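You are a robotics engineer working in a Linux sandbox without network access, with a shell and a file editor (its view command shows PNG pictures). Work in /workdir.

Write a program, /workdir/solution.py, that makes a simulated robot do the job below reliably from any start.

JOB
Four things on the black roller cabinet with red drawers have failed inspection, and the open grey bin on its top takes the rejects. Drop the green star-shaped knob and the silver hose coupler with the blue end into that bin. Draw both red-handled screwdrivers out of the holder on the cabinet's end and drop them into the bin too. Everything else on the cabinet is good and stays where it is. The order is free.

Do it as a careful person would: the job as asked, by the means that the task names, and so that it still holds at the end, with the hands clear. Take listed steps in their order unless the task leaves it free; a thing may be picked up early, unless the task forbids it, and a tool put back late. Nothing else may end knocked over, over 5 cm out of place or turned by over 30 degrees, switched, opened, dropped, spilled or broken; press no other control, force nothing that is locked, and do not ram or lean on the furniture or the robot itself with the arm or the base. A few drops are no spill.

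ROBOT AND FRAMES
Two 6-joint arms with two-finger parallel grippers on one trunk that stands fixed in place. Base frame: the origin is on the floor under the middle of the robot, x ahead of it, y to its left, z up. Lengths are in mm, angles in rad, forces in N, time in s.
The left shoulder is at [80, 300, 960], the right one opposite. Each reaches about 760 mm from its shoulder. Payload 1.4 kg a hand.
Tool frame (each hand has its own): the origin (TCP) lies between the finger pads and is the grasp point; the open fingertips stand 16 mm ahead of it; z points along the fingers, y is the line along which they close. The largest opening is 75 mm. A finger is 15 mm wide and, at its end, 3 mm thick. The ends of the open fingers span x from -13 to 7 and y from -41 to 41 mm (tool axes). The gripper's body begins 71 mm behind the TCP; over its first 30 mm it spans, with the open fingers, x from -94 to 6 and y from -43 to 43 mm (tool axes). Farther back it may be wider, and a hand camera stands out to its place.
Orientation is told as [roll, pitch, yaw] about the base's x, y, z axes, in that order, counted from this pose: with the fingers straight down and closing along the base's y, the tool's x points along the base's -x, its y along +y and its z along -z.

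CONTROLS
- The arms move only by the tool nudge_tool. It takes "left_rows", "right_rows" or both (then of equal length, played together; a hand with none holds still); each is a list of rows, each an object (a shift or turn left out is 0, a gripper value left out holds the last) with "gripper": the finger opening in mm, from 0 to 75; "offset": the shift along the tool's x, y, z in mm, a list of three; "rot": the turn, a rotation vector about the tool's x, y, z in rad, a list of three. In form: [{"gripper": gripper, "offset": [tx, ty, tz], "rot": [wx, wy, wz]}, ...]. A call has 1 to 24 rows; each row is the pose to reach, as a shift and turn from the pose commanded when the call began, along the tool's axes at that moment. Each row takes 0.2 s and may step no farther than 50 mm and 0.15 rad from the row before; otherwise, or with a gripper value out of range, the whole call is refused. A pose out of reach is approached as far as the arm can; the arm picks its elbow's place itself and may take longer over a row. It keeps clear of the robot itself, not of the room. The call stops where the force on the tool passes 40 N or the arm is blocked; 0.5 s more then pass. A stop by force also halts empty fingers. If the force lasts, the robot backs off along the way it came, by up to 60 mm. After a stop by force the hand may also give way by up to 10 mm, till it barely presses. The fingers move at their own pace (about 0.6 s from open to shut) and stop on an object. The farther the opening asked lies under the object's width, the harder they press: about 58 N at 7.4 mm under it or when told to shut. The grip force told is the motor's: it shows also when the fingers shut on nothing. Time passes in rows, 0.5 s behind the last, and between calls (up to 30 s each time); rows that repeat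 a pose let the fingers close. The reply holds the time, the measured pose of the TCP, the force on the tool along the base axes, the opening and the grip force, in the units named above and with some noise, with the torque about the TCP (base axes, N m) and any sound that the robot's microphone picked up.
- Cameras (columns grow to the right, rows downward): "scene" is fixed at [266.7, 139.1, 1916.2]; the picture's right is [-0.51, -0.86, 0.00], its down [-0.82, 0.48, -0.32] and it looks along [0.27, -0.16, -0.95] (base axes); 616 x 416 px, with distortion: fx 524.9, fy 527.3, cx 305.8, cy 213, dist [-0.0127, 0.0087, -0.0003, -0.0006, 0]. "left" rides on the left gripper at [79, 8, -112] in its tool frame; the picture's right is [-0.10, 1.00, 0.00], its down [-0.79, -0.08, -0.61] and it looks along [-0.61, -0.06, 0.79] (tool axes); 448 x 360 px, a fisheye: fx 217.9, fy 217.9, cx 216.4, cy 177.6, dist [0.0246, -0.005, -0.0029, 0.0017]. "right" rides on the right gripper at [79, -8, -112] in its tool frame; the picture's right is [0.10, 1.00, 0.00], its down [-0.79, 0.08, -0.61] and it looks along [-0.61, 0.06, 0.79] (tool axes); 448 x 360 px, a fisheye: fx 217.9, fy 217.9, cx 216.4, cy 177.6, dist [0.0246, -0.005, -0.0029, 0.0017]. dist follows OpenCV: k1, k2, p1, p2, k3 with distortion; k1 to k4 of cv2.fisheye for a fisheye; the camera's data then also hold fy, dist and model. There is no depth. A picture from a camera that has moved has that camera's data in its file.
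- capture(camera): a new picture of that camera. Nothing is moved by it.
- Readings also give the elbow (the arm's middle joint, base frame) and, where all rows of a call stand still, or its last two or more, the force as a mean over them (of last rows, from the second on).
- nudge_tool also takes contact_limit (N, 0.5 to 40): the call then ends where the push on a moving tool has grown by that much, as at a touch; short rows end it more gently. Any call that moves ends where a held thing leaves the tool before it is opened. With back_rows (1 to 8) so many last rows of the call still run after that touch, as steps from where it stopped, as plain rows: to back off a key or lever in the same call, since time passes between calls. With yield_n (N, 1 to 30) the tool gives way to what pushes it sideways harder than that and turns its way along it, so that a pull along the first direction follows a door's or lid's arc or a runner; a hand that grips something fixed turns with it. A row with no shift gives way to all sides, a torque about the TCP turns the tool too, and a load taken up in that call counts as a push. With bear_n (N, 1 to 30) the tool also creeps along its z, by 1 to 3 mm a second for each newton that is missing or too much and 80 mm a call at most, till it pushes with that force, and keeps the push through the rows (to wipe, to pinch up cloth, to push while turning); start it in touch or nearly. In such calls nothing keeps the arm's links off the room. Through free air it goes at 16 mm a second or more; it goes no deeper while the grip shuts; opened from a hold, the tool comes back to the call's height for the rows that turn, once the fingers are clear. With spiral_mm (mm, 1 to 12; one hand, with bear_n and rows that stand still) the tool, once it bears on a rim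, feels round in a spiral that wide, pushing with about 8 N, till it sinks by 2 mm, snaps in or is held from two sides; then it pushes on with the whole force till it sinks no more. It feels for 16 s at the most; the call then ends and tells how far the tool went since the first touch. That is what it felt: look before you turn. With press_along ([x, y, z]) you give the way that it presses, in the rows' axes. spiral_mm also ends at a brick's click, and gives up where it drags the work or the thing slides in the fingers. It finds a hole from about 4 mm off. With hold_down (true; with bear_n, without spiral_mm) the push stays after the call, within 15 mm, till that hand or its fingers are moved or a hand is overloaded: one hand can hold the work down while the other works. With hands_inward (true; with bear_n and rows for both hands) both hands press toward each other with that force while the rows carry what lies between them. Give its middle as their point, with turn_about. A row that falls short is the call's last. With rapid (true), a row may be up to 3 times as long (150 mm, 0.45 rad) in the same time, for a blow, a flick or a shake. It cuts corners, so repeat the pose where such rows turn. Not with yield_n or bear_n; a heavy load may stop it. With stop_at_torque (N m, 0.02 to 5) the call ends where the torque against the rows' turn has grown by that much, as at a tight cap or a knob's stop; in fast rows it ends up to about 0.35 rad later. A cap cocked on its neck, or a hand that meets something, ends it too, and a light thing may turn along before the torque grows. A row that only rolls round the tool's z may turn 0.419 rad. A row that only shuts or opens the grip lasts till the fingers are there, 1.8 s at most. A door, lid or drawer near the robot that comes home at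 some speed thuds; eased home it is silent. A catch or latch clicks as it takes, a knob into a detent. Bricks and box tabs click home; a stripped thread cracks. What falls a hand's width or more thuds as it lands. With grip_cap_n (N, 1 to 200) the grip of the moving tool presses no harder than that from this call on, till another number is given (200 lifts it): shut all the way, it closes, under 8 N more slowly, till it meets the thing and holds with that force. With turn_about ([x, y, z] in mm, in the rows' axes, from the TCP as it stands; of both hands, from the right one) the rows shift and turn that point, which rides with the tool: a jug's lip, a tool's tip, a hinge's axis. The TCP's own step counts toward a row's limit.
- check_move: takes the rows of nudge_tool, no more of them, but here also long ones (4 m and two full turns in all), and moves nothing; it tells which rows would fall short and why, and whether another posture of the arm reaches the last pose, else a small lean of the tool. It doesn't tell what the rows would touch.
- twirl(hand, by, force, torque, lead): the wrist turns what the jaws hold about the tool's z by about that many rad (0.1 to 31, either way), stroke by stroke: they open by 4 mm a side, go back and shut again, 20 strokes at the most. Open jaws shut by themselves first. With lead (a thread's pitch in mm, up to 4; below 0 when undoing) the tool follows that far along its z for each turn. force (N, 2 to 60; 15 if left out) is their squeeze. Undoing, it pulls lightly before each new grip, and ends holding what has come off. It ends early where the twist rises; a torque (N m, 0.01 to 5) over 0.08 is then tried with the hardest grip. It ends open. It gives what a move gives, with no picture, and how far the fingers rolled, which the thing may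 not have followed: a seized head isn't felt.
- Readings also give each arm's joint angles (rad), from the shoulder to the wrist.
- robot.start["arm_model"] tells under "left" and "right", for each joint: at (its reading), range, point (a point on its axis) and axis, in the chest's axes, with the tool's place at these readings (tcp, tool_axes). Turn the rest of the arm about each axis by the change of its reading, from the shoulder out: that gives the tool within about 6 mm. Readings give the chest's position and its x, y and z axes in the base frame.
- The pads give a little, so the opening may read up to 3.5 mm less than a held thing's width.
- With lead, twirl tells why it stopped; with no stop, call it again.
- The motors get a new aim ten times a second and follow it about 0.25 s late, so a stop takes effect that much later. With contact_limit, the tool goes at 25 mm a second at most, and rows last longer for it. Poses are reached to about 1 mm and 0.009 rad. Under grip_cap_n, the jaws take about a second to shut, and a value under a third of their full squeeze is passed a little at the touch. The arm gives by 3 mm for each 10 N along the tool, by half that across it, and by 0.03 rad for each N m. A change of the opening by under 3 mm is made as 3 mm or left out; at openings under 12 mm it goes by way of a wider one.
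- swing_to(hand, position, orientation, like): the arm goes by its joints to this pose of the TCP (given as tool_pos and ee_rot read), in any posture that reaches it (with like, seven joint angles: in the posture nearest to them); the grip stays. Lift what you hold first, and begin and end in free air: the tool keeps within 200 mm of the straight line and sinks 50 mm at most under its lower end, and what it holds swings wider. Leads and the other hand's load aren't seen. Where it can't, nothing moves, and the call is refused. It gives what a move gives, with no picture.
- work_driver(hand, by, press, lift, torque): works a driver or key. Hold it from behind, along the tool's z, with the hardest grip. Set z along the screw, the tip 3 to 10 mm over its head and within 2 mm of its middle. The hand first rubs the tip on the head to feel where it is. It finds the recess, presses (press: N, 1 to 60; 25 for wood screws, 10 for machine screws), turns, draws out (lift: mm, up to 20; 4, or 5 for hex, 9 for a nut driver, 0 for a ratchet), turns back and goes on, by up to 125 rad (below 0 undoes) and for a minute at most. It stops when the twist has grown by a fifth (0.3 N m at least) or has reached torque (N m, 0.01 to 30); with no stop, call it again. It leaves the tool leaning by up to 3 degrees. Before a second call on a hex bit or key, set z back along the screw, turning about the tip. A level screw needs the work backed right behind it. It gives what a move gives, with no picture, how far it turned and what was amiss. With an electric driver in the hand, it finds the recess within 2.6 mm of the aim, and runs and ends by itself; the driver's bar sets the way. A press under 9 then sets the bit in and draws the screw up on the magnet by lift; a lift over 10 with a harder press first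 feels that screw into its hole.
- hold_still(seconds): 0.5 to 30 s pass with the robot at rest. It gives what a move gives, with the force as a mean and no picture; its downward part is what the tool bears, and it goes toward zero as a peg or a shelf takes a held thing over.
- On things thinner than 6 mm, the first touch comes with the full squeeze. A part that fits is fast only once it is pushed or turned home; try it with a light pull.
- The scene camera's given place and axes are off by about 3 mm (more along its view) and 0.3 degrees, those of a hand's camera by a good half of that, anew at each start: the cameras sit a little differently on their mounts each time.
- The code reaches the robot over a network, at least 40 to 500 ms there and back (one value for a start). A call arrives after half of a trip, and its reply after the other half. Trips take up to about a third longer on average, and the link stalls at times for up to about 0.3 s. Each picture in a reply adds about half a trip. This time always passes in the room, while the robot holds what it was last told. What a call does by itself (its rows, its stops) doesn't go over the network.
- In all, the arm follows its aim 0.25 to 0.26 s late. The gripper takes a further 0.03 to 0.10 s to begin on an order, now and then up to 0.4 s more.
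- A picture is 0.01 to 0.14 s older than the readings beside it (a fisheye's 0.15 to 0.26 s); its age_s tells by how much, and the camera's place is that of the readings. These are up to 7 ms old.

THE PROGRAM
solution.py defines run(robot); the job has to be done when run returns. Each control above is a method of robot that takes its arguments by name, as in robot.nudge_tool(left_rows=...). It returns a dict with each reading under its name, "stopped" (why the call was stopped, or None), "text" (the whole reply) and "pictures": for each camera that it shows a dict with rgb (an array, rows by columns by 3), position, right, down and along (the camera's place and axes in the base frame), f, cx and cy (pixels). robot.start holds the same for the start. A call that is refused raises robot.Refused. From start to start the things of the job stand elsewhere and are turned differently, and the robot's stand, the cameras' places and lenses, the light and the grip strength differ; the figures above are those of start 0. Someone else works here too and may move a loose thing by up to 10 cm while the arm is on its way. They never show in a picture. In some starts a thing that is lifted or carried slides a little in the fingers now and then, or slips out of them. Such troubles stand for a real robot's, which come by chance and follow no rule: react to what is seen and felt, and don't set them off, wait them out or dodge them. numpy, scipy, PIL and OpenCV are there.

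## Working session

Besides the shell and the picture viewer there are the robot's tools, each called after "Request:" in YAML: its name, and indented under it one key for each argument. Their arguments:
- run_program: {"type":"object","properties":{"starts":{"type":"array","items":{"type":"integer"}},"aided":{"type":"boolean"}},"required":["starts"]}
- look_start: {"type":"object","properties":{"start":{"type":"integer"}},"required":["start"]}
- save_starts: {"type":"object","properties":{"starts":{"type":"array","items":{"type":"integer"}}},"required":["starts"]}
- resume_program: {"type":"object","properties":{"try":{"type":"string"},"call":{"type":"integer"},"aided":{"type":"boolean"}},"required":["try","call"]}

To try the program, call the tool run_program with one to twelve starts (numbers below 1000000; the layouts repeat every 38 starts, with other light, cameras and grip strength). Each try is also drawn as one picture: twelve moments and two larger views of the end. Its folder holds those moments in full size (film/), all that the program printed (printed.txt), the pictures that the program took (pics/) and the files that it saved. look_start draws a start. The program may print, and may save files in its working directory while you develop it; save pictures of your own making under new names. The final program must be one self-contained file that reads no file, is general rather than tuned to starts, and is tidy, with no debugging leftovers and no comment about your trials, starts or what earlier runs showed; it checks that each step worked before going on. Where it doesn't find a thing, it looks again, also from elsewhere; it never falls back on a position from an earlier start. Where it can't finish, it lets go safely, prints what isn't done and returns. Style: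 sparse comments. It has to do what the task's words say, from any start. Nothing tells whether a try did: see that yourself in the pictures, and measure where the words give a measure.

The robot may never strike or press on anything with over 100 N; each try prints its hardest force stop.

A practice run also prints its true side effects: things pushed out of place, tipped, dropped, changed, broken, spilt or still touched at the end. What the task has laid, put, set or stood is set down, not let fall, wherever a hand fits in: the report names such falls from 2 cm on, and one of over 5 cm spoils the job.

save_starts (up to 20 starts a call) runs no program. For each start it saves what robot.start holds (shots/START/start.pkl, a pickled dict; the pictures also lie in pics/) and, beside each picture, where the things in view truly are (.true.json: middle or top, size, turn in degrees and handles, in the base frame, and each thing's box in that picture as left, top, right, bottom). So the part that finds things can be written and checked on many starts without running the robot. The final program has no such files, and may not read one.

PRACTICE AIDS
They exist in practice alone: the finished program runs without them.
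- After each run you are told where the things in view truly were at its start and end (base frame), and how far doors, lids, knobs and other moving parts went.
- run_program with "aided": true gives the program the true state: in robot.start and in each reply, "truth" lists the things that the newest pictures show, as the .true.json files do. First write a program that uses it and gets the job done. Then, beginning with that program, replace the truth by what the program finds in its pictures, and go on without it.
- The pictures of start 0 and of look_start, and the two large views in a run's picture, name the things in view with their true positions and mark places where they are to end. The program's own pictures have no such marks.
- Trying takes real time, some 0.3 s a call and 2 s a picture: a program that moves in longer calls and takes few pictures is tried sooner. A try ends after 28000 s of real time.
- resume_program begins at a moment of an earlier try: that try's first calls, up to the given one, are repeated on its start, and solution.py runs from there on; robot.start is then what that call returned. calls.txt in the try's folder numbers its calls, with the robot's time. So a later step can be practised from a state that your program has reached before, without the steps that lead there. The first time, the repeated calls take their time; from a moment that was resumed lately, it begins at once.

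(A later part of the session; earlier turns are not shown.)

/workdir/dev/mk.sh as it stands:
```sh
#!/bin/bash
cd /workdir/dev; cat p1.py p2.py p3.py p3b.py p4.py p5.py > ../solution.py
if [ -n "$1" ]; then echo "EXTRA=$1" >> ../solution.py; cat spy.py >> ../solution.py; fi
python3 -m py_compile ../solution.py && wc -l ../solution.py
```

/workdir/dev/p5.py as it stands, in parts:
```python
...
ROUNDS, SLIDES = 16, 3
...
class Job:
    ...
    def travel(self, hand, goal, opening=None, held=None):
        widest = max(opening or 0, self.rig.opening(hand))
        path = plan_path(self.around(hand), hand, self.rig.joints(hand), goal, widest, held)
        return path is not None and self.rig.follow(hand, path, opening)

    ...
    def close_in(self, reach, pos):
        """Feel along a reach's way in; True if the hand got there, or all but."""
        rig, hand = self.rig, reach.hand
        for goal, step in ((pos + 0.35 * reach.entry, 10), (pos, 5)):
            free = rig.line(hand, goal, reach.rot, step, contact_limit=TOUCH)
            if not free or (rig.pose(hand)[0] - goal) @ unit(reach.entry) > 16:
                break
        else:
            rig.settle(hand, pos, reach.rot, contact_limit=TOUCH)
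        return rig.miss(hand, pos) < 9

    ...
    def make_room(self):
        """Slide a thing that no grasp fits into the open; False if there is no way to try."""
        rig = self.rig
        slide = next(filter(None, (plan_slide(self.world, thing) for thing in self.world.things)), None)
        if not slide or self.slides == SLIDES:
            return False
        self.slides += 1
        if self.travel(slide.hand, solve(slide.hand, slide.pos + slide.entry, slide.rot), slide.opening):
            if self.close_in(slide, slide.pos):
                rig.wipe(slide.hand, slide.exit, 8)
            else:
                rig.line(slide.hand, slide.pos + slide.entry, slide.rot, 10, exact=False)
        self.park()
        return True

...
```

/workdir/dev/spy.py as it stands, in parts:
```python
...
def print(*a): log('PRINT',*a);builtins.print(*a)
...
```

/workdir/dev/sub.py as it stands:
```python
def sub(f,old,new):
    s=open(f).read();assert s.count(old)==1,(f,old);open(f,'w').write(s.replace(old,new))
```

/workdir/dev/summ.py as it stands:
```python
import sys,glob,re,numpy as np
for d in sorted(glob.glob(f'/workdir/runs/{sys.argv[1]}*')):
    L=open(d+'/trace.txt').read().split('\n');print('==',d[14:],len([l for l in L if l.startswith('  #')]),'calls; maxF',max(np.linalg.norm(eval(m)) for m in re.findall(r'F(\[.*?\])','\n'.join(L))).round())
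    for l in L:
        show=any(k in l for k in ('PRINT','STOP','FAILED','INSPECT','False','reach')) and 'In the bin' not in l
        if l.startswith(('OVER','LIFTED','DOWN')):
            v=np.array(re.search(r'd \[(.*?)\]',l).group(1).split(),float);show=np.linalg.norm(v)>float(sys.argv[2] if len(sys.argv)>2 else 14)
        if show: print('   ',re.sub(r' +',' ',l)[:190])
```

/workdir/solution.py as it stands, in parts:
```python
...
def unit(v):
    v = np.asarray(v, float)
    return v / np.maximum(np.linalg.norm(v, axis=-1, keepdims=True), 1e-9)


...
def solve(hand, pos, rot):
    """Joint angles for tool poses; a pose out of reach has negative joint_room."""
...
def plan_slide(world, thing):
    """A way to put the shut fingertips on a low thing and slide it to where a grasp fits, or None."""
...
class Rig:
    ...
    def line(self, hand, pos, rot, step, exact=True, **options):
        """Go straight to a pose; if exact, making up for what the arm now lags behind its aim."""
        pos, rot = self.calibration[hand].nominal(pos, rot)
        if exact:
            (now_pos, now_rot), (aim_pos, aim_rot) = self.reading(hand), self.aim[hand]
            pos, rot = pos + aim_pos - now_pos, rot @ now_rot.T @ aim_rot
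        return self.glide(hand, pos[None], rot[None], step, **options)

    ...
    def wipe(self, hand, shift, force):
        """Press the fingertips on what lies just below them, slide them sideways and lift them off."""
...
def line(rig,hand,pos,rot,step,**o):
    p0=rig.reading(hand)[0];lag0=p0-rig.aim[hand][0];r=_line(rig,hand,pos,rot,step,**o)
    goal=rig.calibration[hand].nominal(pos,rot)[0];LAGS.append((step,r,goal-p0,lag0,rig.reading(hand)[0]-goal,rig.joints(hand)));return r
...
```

Request:
run_program:
  starts: [8,14,19,29]
  aided: true

```text
start 8: the program ran to its end; ended at 254 s after 102 calls; force stops 0; side effects: none; picture: runs/022_start8/film.png
truly, at the start (base frame, mm): quick coupler middle [375.0, 4.0, 932.0], turned 59.0 degrees; order bin middle [637.0, -52.0, 950.0], turned 134.0 degrees; star knob middle [582.0, 119.0, 910.0], turned 12.0 degrees; screwdriver middle [530.0, 245.0, 910.0], turned 153.0 degrees; screwdriver middle [554.0, 270.0, 910.0], turned 153.0 degrees; impact socket middle [516.0, -71.0, 813.0], turned 45.0 degrees; impact socket middle [481.0, -35.0, 813.0], turned 45.0 degrees; impact socket middle [445.0, 0.0, 813.0], turned 45.0 degrees; top cabinet drawer middle [674.0, -168.0, 810.0], slid to 0.0 (shut 0.0, open 360.0); bearing flange middle [707.0, -233.0, 930.0], turned 45.0 degrees; fifth cabinet drawer middle [674.0, -167.0, 730.0], slid to 0.0 (shut 0.0, open 360.0); fourth cabinet drawer middle [674.0, -167.0, 650.0], slid to 0.0 (shut 0.0, open 360.0); shop rag middle [758.0, -156.0, 912.0], its own corners [[842.0, -184.0, 901.0], [785.0, -100.0, 901.0], [675.0, -185.0, 936.0], [763.0, -108.0, 906.0]], 44% lying open; push rod middle [790.0, -296.0, 904.0], turned 60.0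 degrees
truly, at the end (base frame, mm): quick coupler middle [633.0, -129.0, 921.0], turned -137.0 degrees; order bin middle [635.0, -51.0, 950.0], turned 135.0 degrees; star knob middle [615.0, -71.0, 922.0], turned 13.0 degrees; screwdriver middle [617.0, -31.0, 916.0], turned -121.0 degrees; screwdriver middle [653.0, -71.0, 916.0], turned -131.0 degrees
truly, parts that move: top cabinet drawer slides from 0 (shut) to 360 (open) mm: 0 at the start, 0 to 0 on the way, 0 at the end; fifth cabinet drawer slides from 0 (shut) to 360 (open) mm: 0 at the start, 0 to 0 on the way, 0 at the end; fourth cabinet drawer slides from 0 (shut) to 360 (open) mm: 0 at the start, 0 to 0 on the way, 0 at the end; wrench socket turns from 0 (shut) to 360 (open) degrees: -0 at the start, -0 to -0 on the way, -0 at the end; wrench trigger slides from 0 (shut) to 6 (open) mm: -0 at the start, -0 to -0 on the way, -0 at the end; wrench direction slider slides from 0 (shut) to 16 (open) mm: 0 at the start, 0 to 0 on the way, 0 at the end
In the bin: 2 screwdriver.
In the bin: 1 coupler.
In the bin: 1 knob.

start 14: the program ran to its end; ended at 246 s after 100 calls; force stops 0; side effects: none; picture: runs/022_start14/film.png
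truly, at the start (base frame, mm): quick coupler middle [376.0, -276.0, 932.0], turned -103.0 degrees; order bin middle [559.0, 6.0, 950.0], turned 96.0 degrees; star knob middle [399.0, -178.0, 910.0], turned 62.0 degrees; screwdriver middle [301.0, -2.0, 910.0], turned -162.0 degrees; screwdriver middle [301.0, 33.0, 910.0], turned -162.0 degrees; top cabinet drawer middle [695.0, -192.0, 810.0], slid to 0.0 (shut 0.0, open 360.0); fifth cabinet drawer middle [695.0, -191.0, 730.0], slid to 0.0 (shut 0.0, open 360.0); bearing flange middle [765.0, -215.0, 930.0], turned 90.0 degrees; fourth cabinet drawer middle [695.0, -191.0, 650.0], slid to 0.0 (shut 0.0, open 360.0)
truly, at the end (base frame, mm): quick coupler middle [480.0, 23.0, 921.0], turned 32.0 degrees; order bin middle [562.0, 4.0, 950.0], turned 96.0 degrees; star knob middle [561.0, 41.0, 914.0], turned -173.0 degrees; screwdriver middle [561.0, -29.0, 916.0], turned -157.0 degrees; screwdriver middle [568.0, 5.0, 916.0], turned 31.0 degrees
truly, parts that move: top cabinet drawer slides from 0 (shut) to 360 (open) mm: 0 at the start, 0 to 0 on the way, 0 at the end; fifth cabinet drawer slides from 0 (shut) to 360 (open) mm: 0 at the start, 0 to 0 on the way, 0 at the end; fourth cabinet drawer slides from 0 (shut) to 360 (open) mm: 0 at the start, 0 to 0 on the way, 0 at the end; wrench socket turns from 0 (shut) to 360 (open) degrees: -0 at the start, -0 to -0 on the way, -0 at the end; wrench trigger slides from 0 (shut) to 6 (open) mm: -0 at the start, -0 to -0 on the way, -0 at the end; wrench direction slider slides from 0 (shut) to 16 (open) mm: 0 at the start, 0 to 0 on the way, 0 at the end
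In the bin: 2 screwdriver.
In the bin: 1 coupler.
In the bin: 1 knob.

start 19: the program ran to its end; ended at 259 s after 100 calls; force stops 0; side effects: none; picture: runs/022_start19/film.png
truly, at the start (base frame, mm): quick coupler middle [473.0, -216.0, 932.0], turned -94.0 degrees; order bin middle [649.0, -58.0, 950.0], turned 48.0 degrees; star knob middle [431.0, -42.0, 910.0], turned -173.0 degrees; screwdriver middle [494.0, 139.0, 910.0], turned 153.0 degrees; screwdriver middle [519.0, 164.0, 910.0], turned 153.0 degrees; top cabinet drawer middle [639.0, -274.0, 810.0], slid to 0.0 (shut 0.0, open 360.0); bearing flange middle [672.0, -339.0, 930.0], turned 45.0 degrees; fifth cabinet drawer middle [639.0, -273.0, 730.0], slid to 0.0 (shut 0.0, open 360.0); fourth cabinet drawer middle [639.0, -273.0, 650.0], slid to 0.0 (shut 0.0, open 360.0); shop rag middle [722.0, -262.0, 912.0], its own corners [[806.0, -290.0, 901.0], [750.0, -206.0, 901.0], [639.0, -291.0, 936.0], [728.0, -214.0, 906.0]], 44% lying open
truly, at the end (base frame, mm): quick coupler middle [579.0, -12.0, 921.0], turned -53.0 degrees; order bin middle [650.0, -58.0, 950.0], turned 48.0 degrees; star knob middle [626.0, -41.0, 914.0], turned -168.0 degrees; screwdriver middle [667.0, -53.0, 916.0], turned 109.0 degrees; screwdriver middle [685.0, -19.0, 919.0], turned 137.0 degrees; bearing flange middle [672.0, -339.0, 930.0], turned 45.0 degrees
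truly, parts that move: top cabinet drawer slides from 0 (shut) to 360 (open) mm: 0 at the start, 0 to 0 on the way, 0 at the end; fifth cabinet drawer slides from 0 (shut) to 360 (open) mm: 0 at the start, 0 to 0 on the way, 0 at the end; fourth cabinet drawer slides from 0 (shut) to 360 (open) mm: 0 at the start, 0 to 0 on the way, 0 at the end; wrench socket turns from 0 (shut) to 360 (open) degrees: -0 at the start, -0 to -0 on the way, -0 at the end; wrench trigger slides from 0 (shut) to 6 (open) mm: -0 at the start, -0 to -0 on the way, -0 at the end; wrench direction slider slides from 0 (shut) to 16 (open) mm: 0 at the start, 0 to 0 on the way, 0 at the end; third cabinet drawer slides from 0 (shut) to 360 (open) mm: 0 at the start, 0 to 0 on the way, 0 at the end
In the bin: 2 screwdriver.
In the bin: 1 coupler.
In the bin: 1 knob.

start 29: the program ran to its end; ended at 221 s after 97 calls; force stops 0; side effects: none; picture: runs/022_start29/film.png
truly, at the start (base frame, mm): quick coupler middle [436.0, 21.0, 932.0], turned 139.0 degrees; order bin middle [605.0, -54.0, 950.0], turned 159.0 degrees; star knob middle [487.0, 79.0, 910.0], turned -27.0 degrees; screwdriver middle [530.0, 245.0, 910.0], turned 153.0 degrees; screwdriver middle [554.0, 270.0, 910.0], turned 153.0 degrees; impact socket middle [516.0, -71.0, 813.0], turned 45.0 degrees; impact socket middle [481.0, -35.0, 813.0], turned 45.0 degrees; impact socket middle [445.0, 0.0, 813.0], turned 45.0 degrees; top cabinet drawer middle [674.0, -168.0, 810.0], slid to 0.0 (shut 0.0, open 360.0); bearing flange middle [707.0, -233.0, 930.0], turned 45.0 degrees; fifth cabinet drawer middle [674.0, -167.0, 730.0], slid to 0.0 (shut 0.0, open 360.0); fourth cabinet drawer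 middle [674.0, -167.0, 650.0], slid to 0.0 (shut 0.0, open 360.0); shop rag middle [758.0, -156.0, 912.0], its own corners [[842.0, -184.0, 901.0], [785.0, -100.0, 901.0], [675.0, -185.0, 936.0], [763.0, -108.0, 906.0]], 44% lying open; push rod middle [790.0, -296.0, 904.0], turned 60.0 degrees; wrench battery pack middle [818.0, -433.0, 969.0], turned 145.0 degrees
truly, at the end (base frame, mm): quick coupler middle [548.0, -82.0, 921.0], turned 9.0 degrees; order bin middle [602.0, -54.0, 950.0], turned 159.0 degrees; star knob middle [595.0, -115.0, 922.0], turned -7.0 degrees; screwdriver middle [625.0, -58.0, 916.0], turned -87.0 degrees; screwdriver middle [598.0, -65.0, 916.0], turned -76.0 degrees
truly, parts that move: top cabinet drawer slides from 0 (shut) to 360 (open) mm: 0 at the start, 0 to 0 on the way, 0 at the end; fifth cabinet drawer slides from 0 (shut) to 360 (open) mm: 0 at the start, 0 to 0 on the way, 0 at the end; fourth cabinet drawer slides from 0 (shut) to 360 (open) mm: 0 at the start, 0 to 0 on the way, 0 at the end; wrench socket turns from 0 (shut) to 360 (open) degrees: -0 at the start, -0 to -0 on the way, -0 at the end; wrench trigger slides from 0 (shut) to 6 (open) mm: -0 at the start, -0 to -0 on the way, -0 at the end
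In the bin: 2 screwdriver.
In the bin: 1 coupler.
In the bin: 1 knob.
```

```bash
cd /workdir/runs && for s in 8 14 19 29; do echo == $s; grep -A13 "CHOOSE None\|^SURVEY.*" 022_start$s/trace.txt | grep -B7 -A2 "^SLIDE" | cut -c1-150 | sed 's/  */ /g'; done; cd ../dev; python3 summ.py 022
```

```text
== 8
 #27 73.7 l n17 [571.4, 104.5, 1004.8] F[-4.8, 3.3, -1.5] op0.0 g42.0 
 #28 76.0 l n6 [578.6, 98.7, 973.6] F[-8.4, 4.9, -2.3] op0.0 g42.3 
 #29 77.9 l n6 [576.7, 98.9, 956.4] F[1.0, -1.0, 1.5] op0.0 g41.5 
CLOSE_IN True [576.7 113.4 938. ] [ 0.8 -1.8 2.3] -8
 #30 83.4 l n24 [618.5, 111.5, 942.0] F[-0.3, -1.2, 6.0] op0.0 g42.3 
 #31 86.5 l n12 [600.8, 123.5, 988.0] F[-6.1, 3.1, -1.7] op0.0 g42.2 
 #32 90.8 l n17 [299.9, 447.7, 1143.5] F[2.3, 2.0, 5.1] op0.0 g42.0 
SLIDE True
 #33 shot scene co[375 4 932]t0 bi[637 -52 950]t0 kn[572 130 910]t0 sc[530 245 910]t90 sc[554 270 910]t90
SURVEY True dict_values([0, 0, 0]) sc[537.9 244.6 985. ] sc[562.8 269.2 985. ] co[382.1 5.3 932. ] kn[582.9 130. 910. ] bi[646.3 -52.8 0. ]
== 14
 #30 80.1 r n6 [398.4, -173.6, 965.9] F[-0.3, -0.5, 1.2] op0.0 g39.1 
 #31 82.0 r n6 [397.7, -174.3, 947.2] F[0.7, -0.1, 2.1] op0.0 g39.9 
CLOSE_IN True [ 390.6 -176.6 944.7] [-0.1 0.4 -0.3] -2
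 #32 87.4 r n24 [436.4, -173.6, 934.1] F[-5.8, -1.7, 10.1] op0.0 g39.7 
 #33 90.5 r n12 [432.3, -176.0, 996.6] F[-4.2, -1.7, -2.5] op0.0 g39.6 
 #34 94.2 r n14 [366.5, -332.9, 1089.7] F[-0.5, 1.1, -1.4] op0.0 g39.4 
 #35 97.6 r n14 [300.8, -442.6, 1128.4] F[1.1, -0.1, 2.3] op0.0 g39.8 
SLIDE True
 #36 shot scene co[ 376 -276 932]t0 bi[559 6 950]t0 kn[ 438 -177 910]t0 sc[301 -2 910]t90 sc[301 33 910]t90
SURVEY True dict_values([0, 0, 0]) sc[297.1 0.2 985. ] sc[297.2 35.2 985. ] co[ 369.5 -274. 932. ] kn[ 432.4 -174.2 910. ] bi[553.6 6.6 0. ]
== 19
 #27 79.2 r n17 [414.8, -30.2, 1003.6] F[1.3, 0.7, 1.4] op0.0 g45.6 
 #28 81.8 r n6 [419.2, -25.1, 970.6] F[-0.3, 0.1, 0.6] op0.0 g44.8 
 #29 84.1 r n7 [417.3, -26.9, 947.9] F[5.4, 2.8, 1.9] op0.0 g45.3 
CLOSE_IN True [424.7 -39.1 943.8] [ 0.1 0.3 -2.5] -3
 #30 89.8 r n24 [446.7, -58.3, 942.0] F[1.9, 3.5, 7.9] op0.0 g45.4 
 #31 93.2 r n12 [431.2, -83.0, 1001.8] F[-4.1, -1.3, -1.0] op0.0 g44.9 
 #32 97.3 r n15 [295.8, -445.8, 1140.4] F[1.9, 0.6, 0.2] op0.0 g45.1 
SLIDE True
 #33 shot scene co[ 473 -216 932]t0 bi[649 -58 950]t0 kn[446 -87 910]t0 sc[494 139 910]t90 sc[519 164 910]t90
SURVEY True dict_values([0, 0, 0]) sc[498.9 138.8 985. ] sc[523.8 163.4 985. ] co[ 474.3 -213.5 932. ] kn[447.4 -85.4 910. ] bi[651.1 -57.1 0. ]
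== 29
 #27 69.5 l n16 [481.4, 78.9, 1002.0] F[-3.6, 2.7, -1.5] op0.0 g38.7 
 #28 71.7 l n6 [488.3, 75.3, 968.0] F[0.3, -0.3, 1.3] op0.0 g38.9 
 #29 73.5 l n6 [486.1, 75.3, 948.4] F[0.8, -0.2, 1.5] op0.0 g38.9 
CLOSE_IN True [484.8 80.5 943.8] [ 0.9 -0.6 -0.4] -3
 #30 78.9 l n24 [519.3, 37.8, 938.6] F[-6.0, 3.8, 8.4] op0.0 g39.1 
 #31 81.9 l n12 [502.5, 44.4, 984.6] F[-6.3, 3.3, -2.6] op0.0 g39.1 
 #32 86.0 l n17 [294.7, 443.0, 1137.6] F[2.0, 1.1, 3.2] op0.0 g39.1 
SLIDE True
 #33 shot scene co[436 21 932]t0 bi[605 -54 950]t0 kn[513 46 910]t0 sc[530 245 910]t90 sc[554 270 910]t90
SURVEY True dict_values([0, 0, 0]) sc[531.9 243.1 985. ] sc[556.6 267.8 985. ] co[438.3 20.3 932. ] kn[516.9 44. 910. ] bi[606.3 -56.1 0. ]
== 022_start14 100 calls; maxF 15.0
== 022_start19 100 calls; maxF 15.0
== 022_start29 97 calls; maxF 13.0
== 022_start8 102 calls; maxF 11.0
```

```bash
cd /workdir/runs && grep -B5 -A2 STOP 018_start14/trace.txt 018_start19/trace.txt -h | cut -c1-90 | sed 's/  */ /g'; cd ../dev; python3 - <<'E'
import pickle,glob,numpy as np
R={5:[],10:[]}
for d in glob.glob('../runs/*'):
    n=int(d.split('/')[-1][:3])
    if n<13 or d.endswith(('018_start14','018_start19')): continue
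    try: L=pickle.load(open(d+'/lags.pkl','rb'))
    except Exception: continue
    for k,(step,r,move,lag0,miss,q) in enumerate(L):
        if step==5 and r:
            R[5].append((-miss@move/np.linalg.norm(move),np.linalg.norm(miss),d[8:]))
            step,r,move,lag0,miss,q=L[k-1];R[10].append((-miss@move/np.linalg.norm(move),np.linalg.norm(miss),d[8:]))
for k,v in R.items():
    a=np.array([x[:2] for x in v]);print(k,len(a),'short',np.percentile(a[:,0],[0,10,50,90,99,100]).round(1),'norm',np.percentile(a[:,1],[50,90,99,100]).round(1),[(round(x[0]),x[2]) for x in sorted(v)[-5:]])
E
```

```text
 #217 shot right
LOOK kn0(0.89) bi2(0.79) n 71 [-0.3 -0. 0.6 -0.3 0. 1.1] [-5.3 0.8 0.2]
 #218 517.6 r n7 [388.7, -185.1, 947.6] F[0.1, 1.6, 1.5] op43.8 g0.0 
 #219 519.9 r n8 [388.9, -185.4, 935.9] F[4.0, 2.5, 13.3] op43.8 g0.1 
 #220 521.6 r n5 [388.8, -185.9, 935.6] F[1.4, 0.8, 16.5] op43.8 g0.0 
 #221 523.6 r n5 [389.8, -193.0, 917.2] F[-0.1, -0.3, 0.6] op43.8 g0.1 STOP stopped in ro
CLOSE_IN True [ 383. -187.1 920.3] [ 0.5 -6.6 -5.4] 58
 #222 526.6 r n4 [394.4, -191.8, 917.0] F[5.1, 0.2, 4.2] op0.0 g41.6 
--
 #142 shot right
LOOK co0(0.00) kn1(0.81) bi6(0.93) n 34 [-0.3 0.4 0. 3.7 2.3 3.3] [14.6 6.8 0.7]
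 #143 393.7 r n2 [388.4, -69.0, 988.5] F[-6.6, -6.9, -4.2] op44.5 g0.1 
 #144 396.5 r n7 [393.1, -70.7, 949.8] F[-0.8, 1.0, 1.6] op44.5 g0.0 
 #145 399.1 r n8 [393.9, -72.2, 939.3] F[1.9, 4.3, 11.7] op44.6 g0.8 
 #146 400.9 r n5 [395.2, -79.8, 920.3] F[-0.3, 0.7, 2.4] op44.5 g0.1 STOP stopped in row 
CLOSE_IN True [401.3 -81.9 920.6] [ 1.4 -5.1 -3. ] 54
 #147 403.0 r n4 [403.1, -83.6, 921.8] F[2.6, 1.2, 2.3] op0.0 g45.6 
--
 #263 shot right
LOOK kn1(0.82) bi4(0.95) n 72 [-0.3 0.4 -0.2 3.7 2.2 3.3] [13.8 6.8 0.2]
 #264 712.0 r n7 [390.1, -73.4, 949.5] F[-0.6, -0.2, 1.2] op43.6 g0.0 
 #265 714.5 r n8 [389.9, -75.0, 939.2] F[1.2, 3.0, 10.7] op43.7 g0.0 
 #266 716.5 r n5 [390.1, -77.0, 937.8] F[-1.5, 3.7, 16.4] op43.7 g0.8 
 #267 717.9 r n5 [392.5, -85.7, 920.1] F[0.2, 2.1, 1.4] op43.6 g0.0 STOP stopped in row 3
CLOSE_IN True [398.4 -86. 920.6] [ 1.7 -6.9 -2.9] 54
 #268 721.0 r n4 [398.2, -88.2, 921.0] F[6.2, 1.0, 4.1] op0.0 g45.4 
5 254 short [-6.5 -2.   0.   2.7  8.2 12.2] norm [ 1.8  4.3 10.2 14.5] [(7, '013_start13'), (8, '021_start1177'), (9, '013_start33'), (10, '013_start28'), (12, '015_start37')]
10 254 short [-20.8 -10.5   1.6   5.    8.4  15.1] norm [ 4.6 11.6 16.1 20.9] [(7, '018_start0'), (8, '022_start29'), (8, '014_start37'), (11, '013_start13'), (15, '022_start8')]
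```

```bash
cd /workdir/dev && python3 - <<'E'
from sub import sub
sub('p5.py','''        for goal, step in ((pos + 0.35 * reach.entry, 10), (pos, 5)):
''','''        for goal, step, usual_lag in ((pos + 0.35 * reach.entry, 10, 17), (pos, 5, 13)):
''')
sub('p5.py','@ unit(reach.entry) > 16:','@ unit(reach.entry) > usual_lag:')
sub('p5.py','''        rig = self.rig
        slide = next(filter(None, (plan_slide(self.world, thing) for thing in self.world.things)), None)
        if not slide or self.slides == SLIDES:
            return False
        self.slides += 1
        if self.travel(slide.hand, solve(slide.hand, slide.pos + slide.entry, slide.rot), slide.opening):
            if self.close_in(slide, slide.pos):
                rig.wipe(slide.hand, slide.exit, 8)
            else:
                rig.line(slide.hand, slide.pos + slide.entry, slide.rot, 10, exact=False)
''','''        slide = next(filter(None, (plan_slide(self.world, thing) for thing in self.world.things)), None)
        if not slide or self.slides == SLIDES:
            return False
        self.slides += 1
        hand, above = slide.hand, slide.pos + slide.entry
        if self.travel(hand, solve(hand, above, slide.rot), slide.opening):
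            if self.close_in(slide, slide.pos):
                self.rig.wipe(hand, slide.exit, 8)
            else:
                self.rig.line(hand, above, slide.rot, 10, exact=False)
''')
E
./mk.sh && cd .. && awk 'length>120' solution.py | wc -l; python3 -m pyflakes solution.py 2>&1 | head; python3 -c "import solution"; grep -n "open(\|pickle\|truth\|spy" solution.py; diff dev/solution_v017.py solution.py; python3 -c "
print([(38*k+l) for k,l in zip(range(41,53),(13,14,15,16,17,18,21,22,24,25,33,37))])"; ls runs | sed 's/.*start//' | sort -n | uniq | tr '\n' ' '
```

```text
1432 ../solution.py
0
python3.13: No module named pyflakes
354a355,360
> def downward(hand, place, tilt, heading, roll):
>     """Tool axes that point down at a place, tilted outward from the arm's base."""
>     outward = np.arctan2(place[..., 1] - BASE[hand][1], place[..., 0] - BASE[hand][0])
>     return turn(2, outward + heading) @ turn(1, np.pi - tilt) @ turn(2, roll + heading)
> 
> 
422,423c428
<     # The tip slides ahead as the handle falls, and needs room for that.
<     centre = tip - DRIVER_TIP * axis + np.maximum(160 * (1 - np.cos(slope)) - 12, 0)[:, None] * flat
---
>     centre = tip - DRIVER_TIP * axis
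426,427c431,432
<     # A finger under the handle would steer its fall.
<     cost = 0.3 * fall + 0.15 * rise + 25 * rot[:, 2, 1] ** 4 + 3 * (sy > 0) + 25 * np.maximum(slope - 0.6, 0)
---
>     # A finger under the handle would steer its fall, and a tip at the low front could bounce onto its edge.
>     cost = 0.3 * fall + 0.15 * rise + 25 * rot[:, 2, 1] ** 4 + 15 * (sy < 0) + 25 * np.maximum(slope - 0.6, 0)
437,438c442
<     outward = np.arctan2(centre[:, 1] - BASE[hand][1], centre[:, 0] - BASE[hand][0])
<     rot = turn(2, outward + heading) @ turn(1, np.pi - tilt) @ turn(2, roll + heading)
---
>     rot = downward(hand, centre, tilt, heading, roll)
484a489,517
> def plan_slide(world, thing):
>     """A way to put the shut fingertips on a low thing and slide it to where a grasp fits, or None."""
>     rest, balls = replace(world.without(thing), floor_slack=50), thing.balls()
>     top = np.r_[thing.pos[:2], np.max(balls[:, 2] + balls[:, 3])]
>     if top[2] > TRAY_Z + 45:
>         return None
>     bearing, length = grid(np.radians(np.arange(0, 360, 15)), (35, 60))
>     ways = length[:, None] * turn(2, bearing)[:, :, 0]
>     swept = balls[:, :3] + np.linspace(0, 1, 5)[:, None, None] * ways[:, None, None]
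>     gaps = (rest.distance(swept) - balls[:, 3]).min(-1)
>     order = np.argsort(0.2 * length - gaps.mean(1))
>     tilt, heading, roll = (np.radians(a) for a in grid(range(0, 46, 9), (-40, 0, 40), range(-90, 91, 30)))
>     for way in ways[order[gaps.min(1)[order] >= min(gaps[0, 0], 4)]]:
>         goal, slides = replace(thing, pos=thing.pos + way), []
>         if not plan_transfers(replace(world, things=rest.things + [goal]), goal):
>             continue
>         for hand in HANDS:
>             rot = downward(hand, top, tilt, heading, roll)
>             pos = top - rot @ [0, 0, FINGER[0, 0] + 8]
>             q = np.concatenate([line_joints(hand, pos, rot, offset, 4) for offset in (50 * UP, way, way + 50 * UP)], 1)
>             gap = rest.clearance(hand, q, hand_balls(0)).min(1)
>             cost = 10 * tilt + 8 * tightness(joint_room(q).min(1), JOINT_ROOM, 0.25) + 25 * tightness(gap, 8, 22)
>             if np.isfinite(cost[i := np.argmin(cost)]):
>                 slides.append(Reach(hand, pos[i], rot[i], 50 * UP, way, 0, -cost[i]))
>         if slides:
>             return max(slides, key=lambda slide: slide.score)
>     return None
> 
> 
1118a1152,1161
>     def wipe(self, hand, shift, force):
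>         """Press the fingertips on what lies just below them, slide them sideways and lift them off."""
>         pos, rot = self.aim[hand]
>         poses = [(pos + share * shift, rot) for share in np.linspace(-0.7, 1, 24).clip(0)]
>         self.send(hand, poses, bear_n=force, press_along=(-UP @ rot).tolist())
>         pos, rot = self.aim[hand]
>         self.glide(hand, (pos + 90 * UP)[None], rot[None], 10)
>         # Pressing has moved the arm's aim by an unknown depth; in free air the arm stands at its aim.
>         self.aim[hand] = self.reading(hand)
> 
1126c1169
< ROUNDS = 16
---
> ROUNDS, SLIDES = 16, 3
1134c1177
<         self.failures = []
---
>         self.failures, self.slides = [], 0
1234c1277
<     def choose(self):
---
>     def choose(self, *clearances):
1236c1279
<         for least in (4, 0, -4):
---
>         for least in clearances:
1252c1295
<         for goal, step in ((pos + 0.35 * reach.entry, 10), (pos, 5)):
---
>         for goal, step, usual_lag in ((pos + 0.35 * reach.entry, 10, 17), (pos, 5, 13)):
1254c1297
<             if not free or (rig.pose(hand)[0] - goal) @ unit(reach.entry) > 16:
---
>             if not free or (rig.pose(hand)[0] - goal) @ unit(reach.entry) > usual_lag:
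1292a1336,1350
>     def make_room(self):
>         """Slide a thing that no grasp fits into the open; False if there is no way to try."""
>         slide = next(filter(None, (plan_slide(self.world, thing) for thing in self.world.things)), None)
>         if not slide or self.slides == SLIDES:
>             return False
>         self.slides += 1
>         hand, above = slide.hand, slide.pos + slide.entry
>         if self.travel(hand, solve(hand, above, slide.rot), slide.opening):
>             if self.close_in(slide, slide.pos):
>                 self.rig.wipe(hand, slide.exit, 8)
>             else:
>                 self.rig.line(hand, above, slide.rot, 10, exact=False)
>         self.park()
>         return True
> 
1345c1403,1406
<             if not (choice := self.choose()):
---
>             choice = self.choose(4, 0)
>             if not choice and self.make_room():
>                 continue
>             if not (choice := choice or self.choose(-4)):
[1571, 1610, 1649, 1688, 1727, 1766, 1807, 1846, 1886, 1925, 1971, 2013]
0 1 2 3 4 5 6 7 8 9 10 11 12 13 14 15 16 17 18 19 20 21 22 23 24 25 26 27 28 29 30 31 32 33 34 35 36 37 380 419 458 497 536 575 614 653 692 731 770 809 1140 1143 1146 1148 1149 1152 1159 1160 1167 1169 1176 1177 
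```

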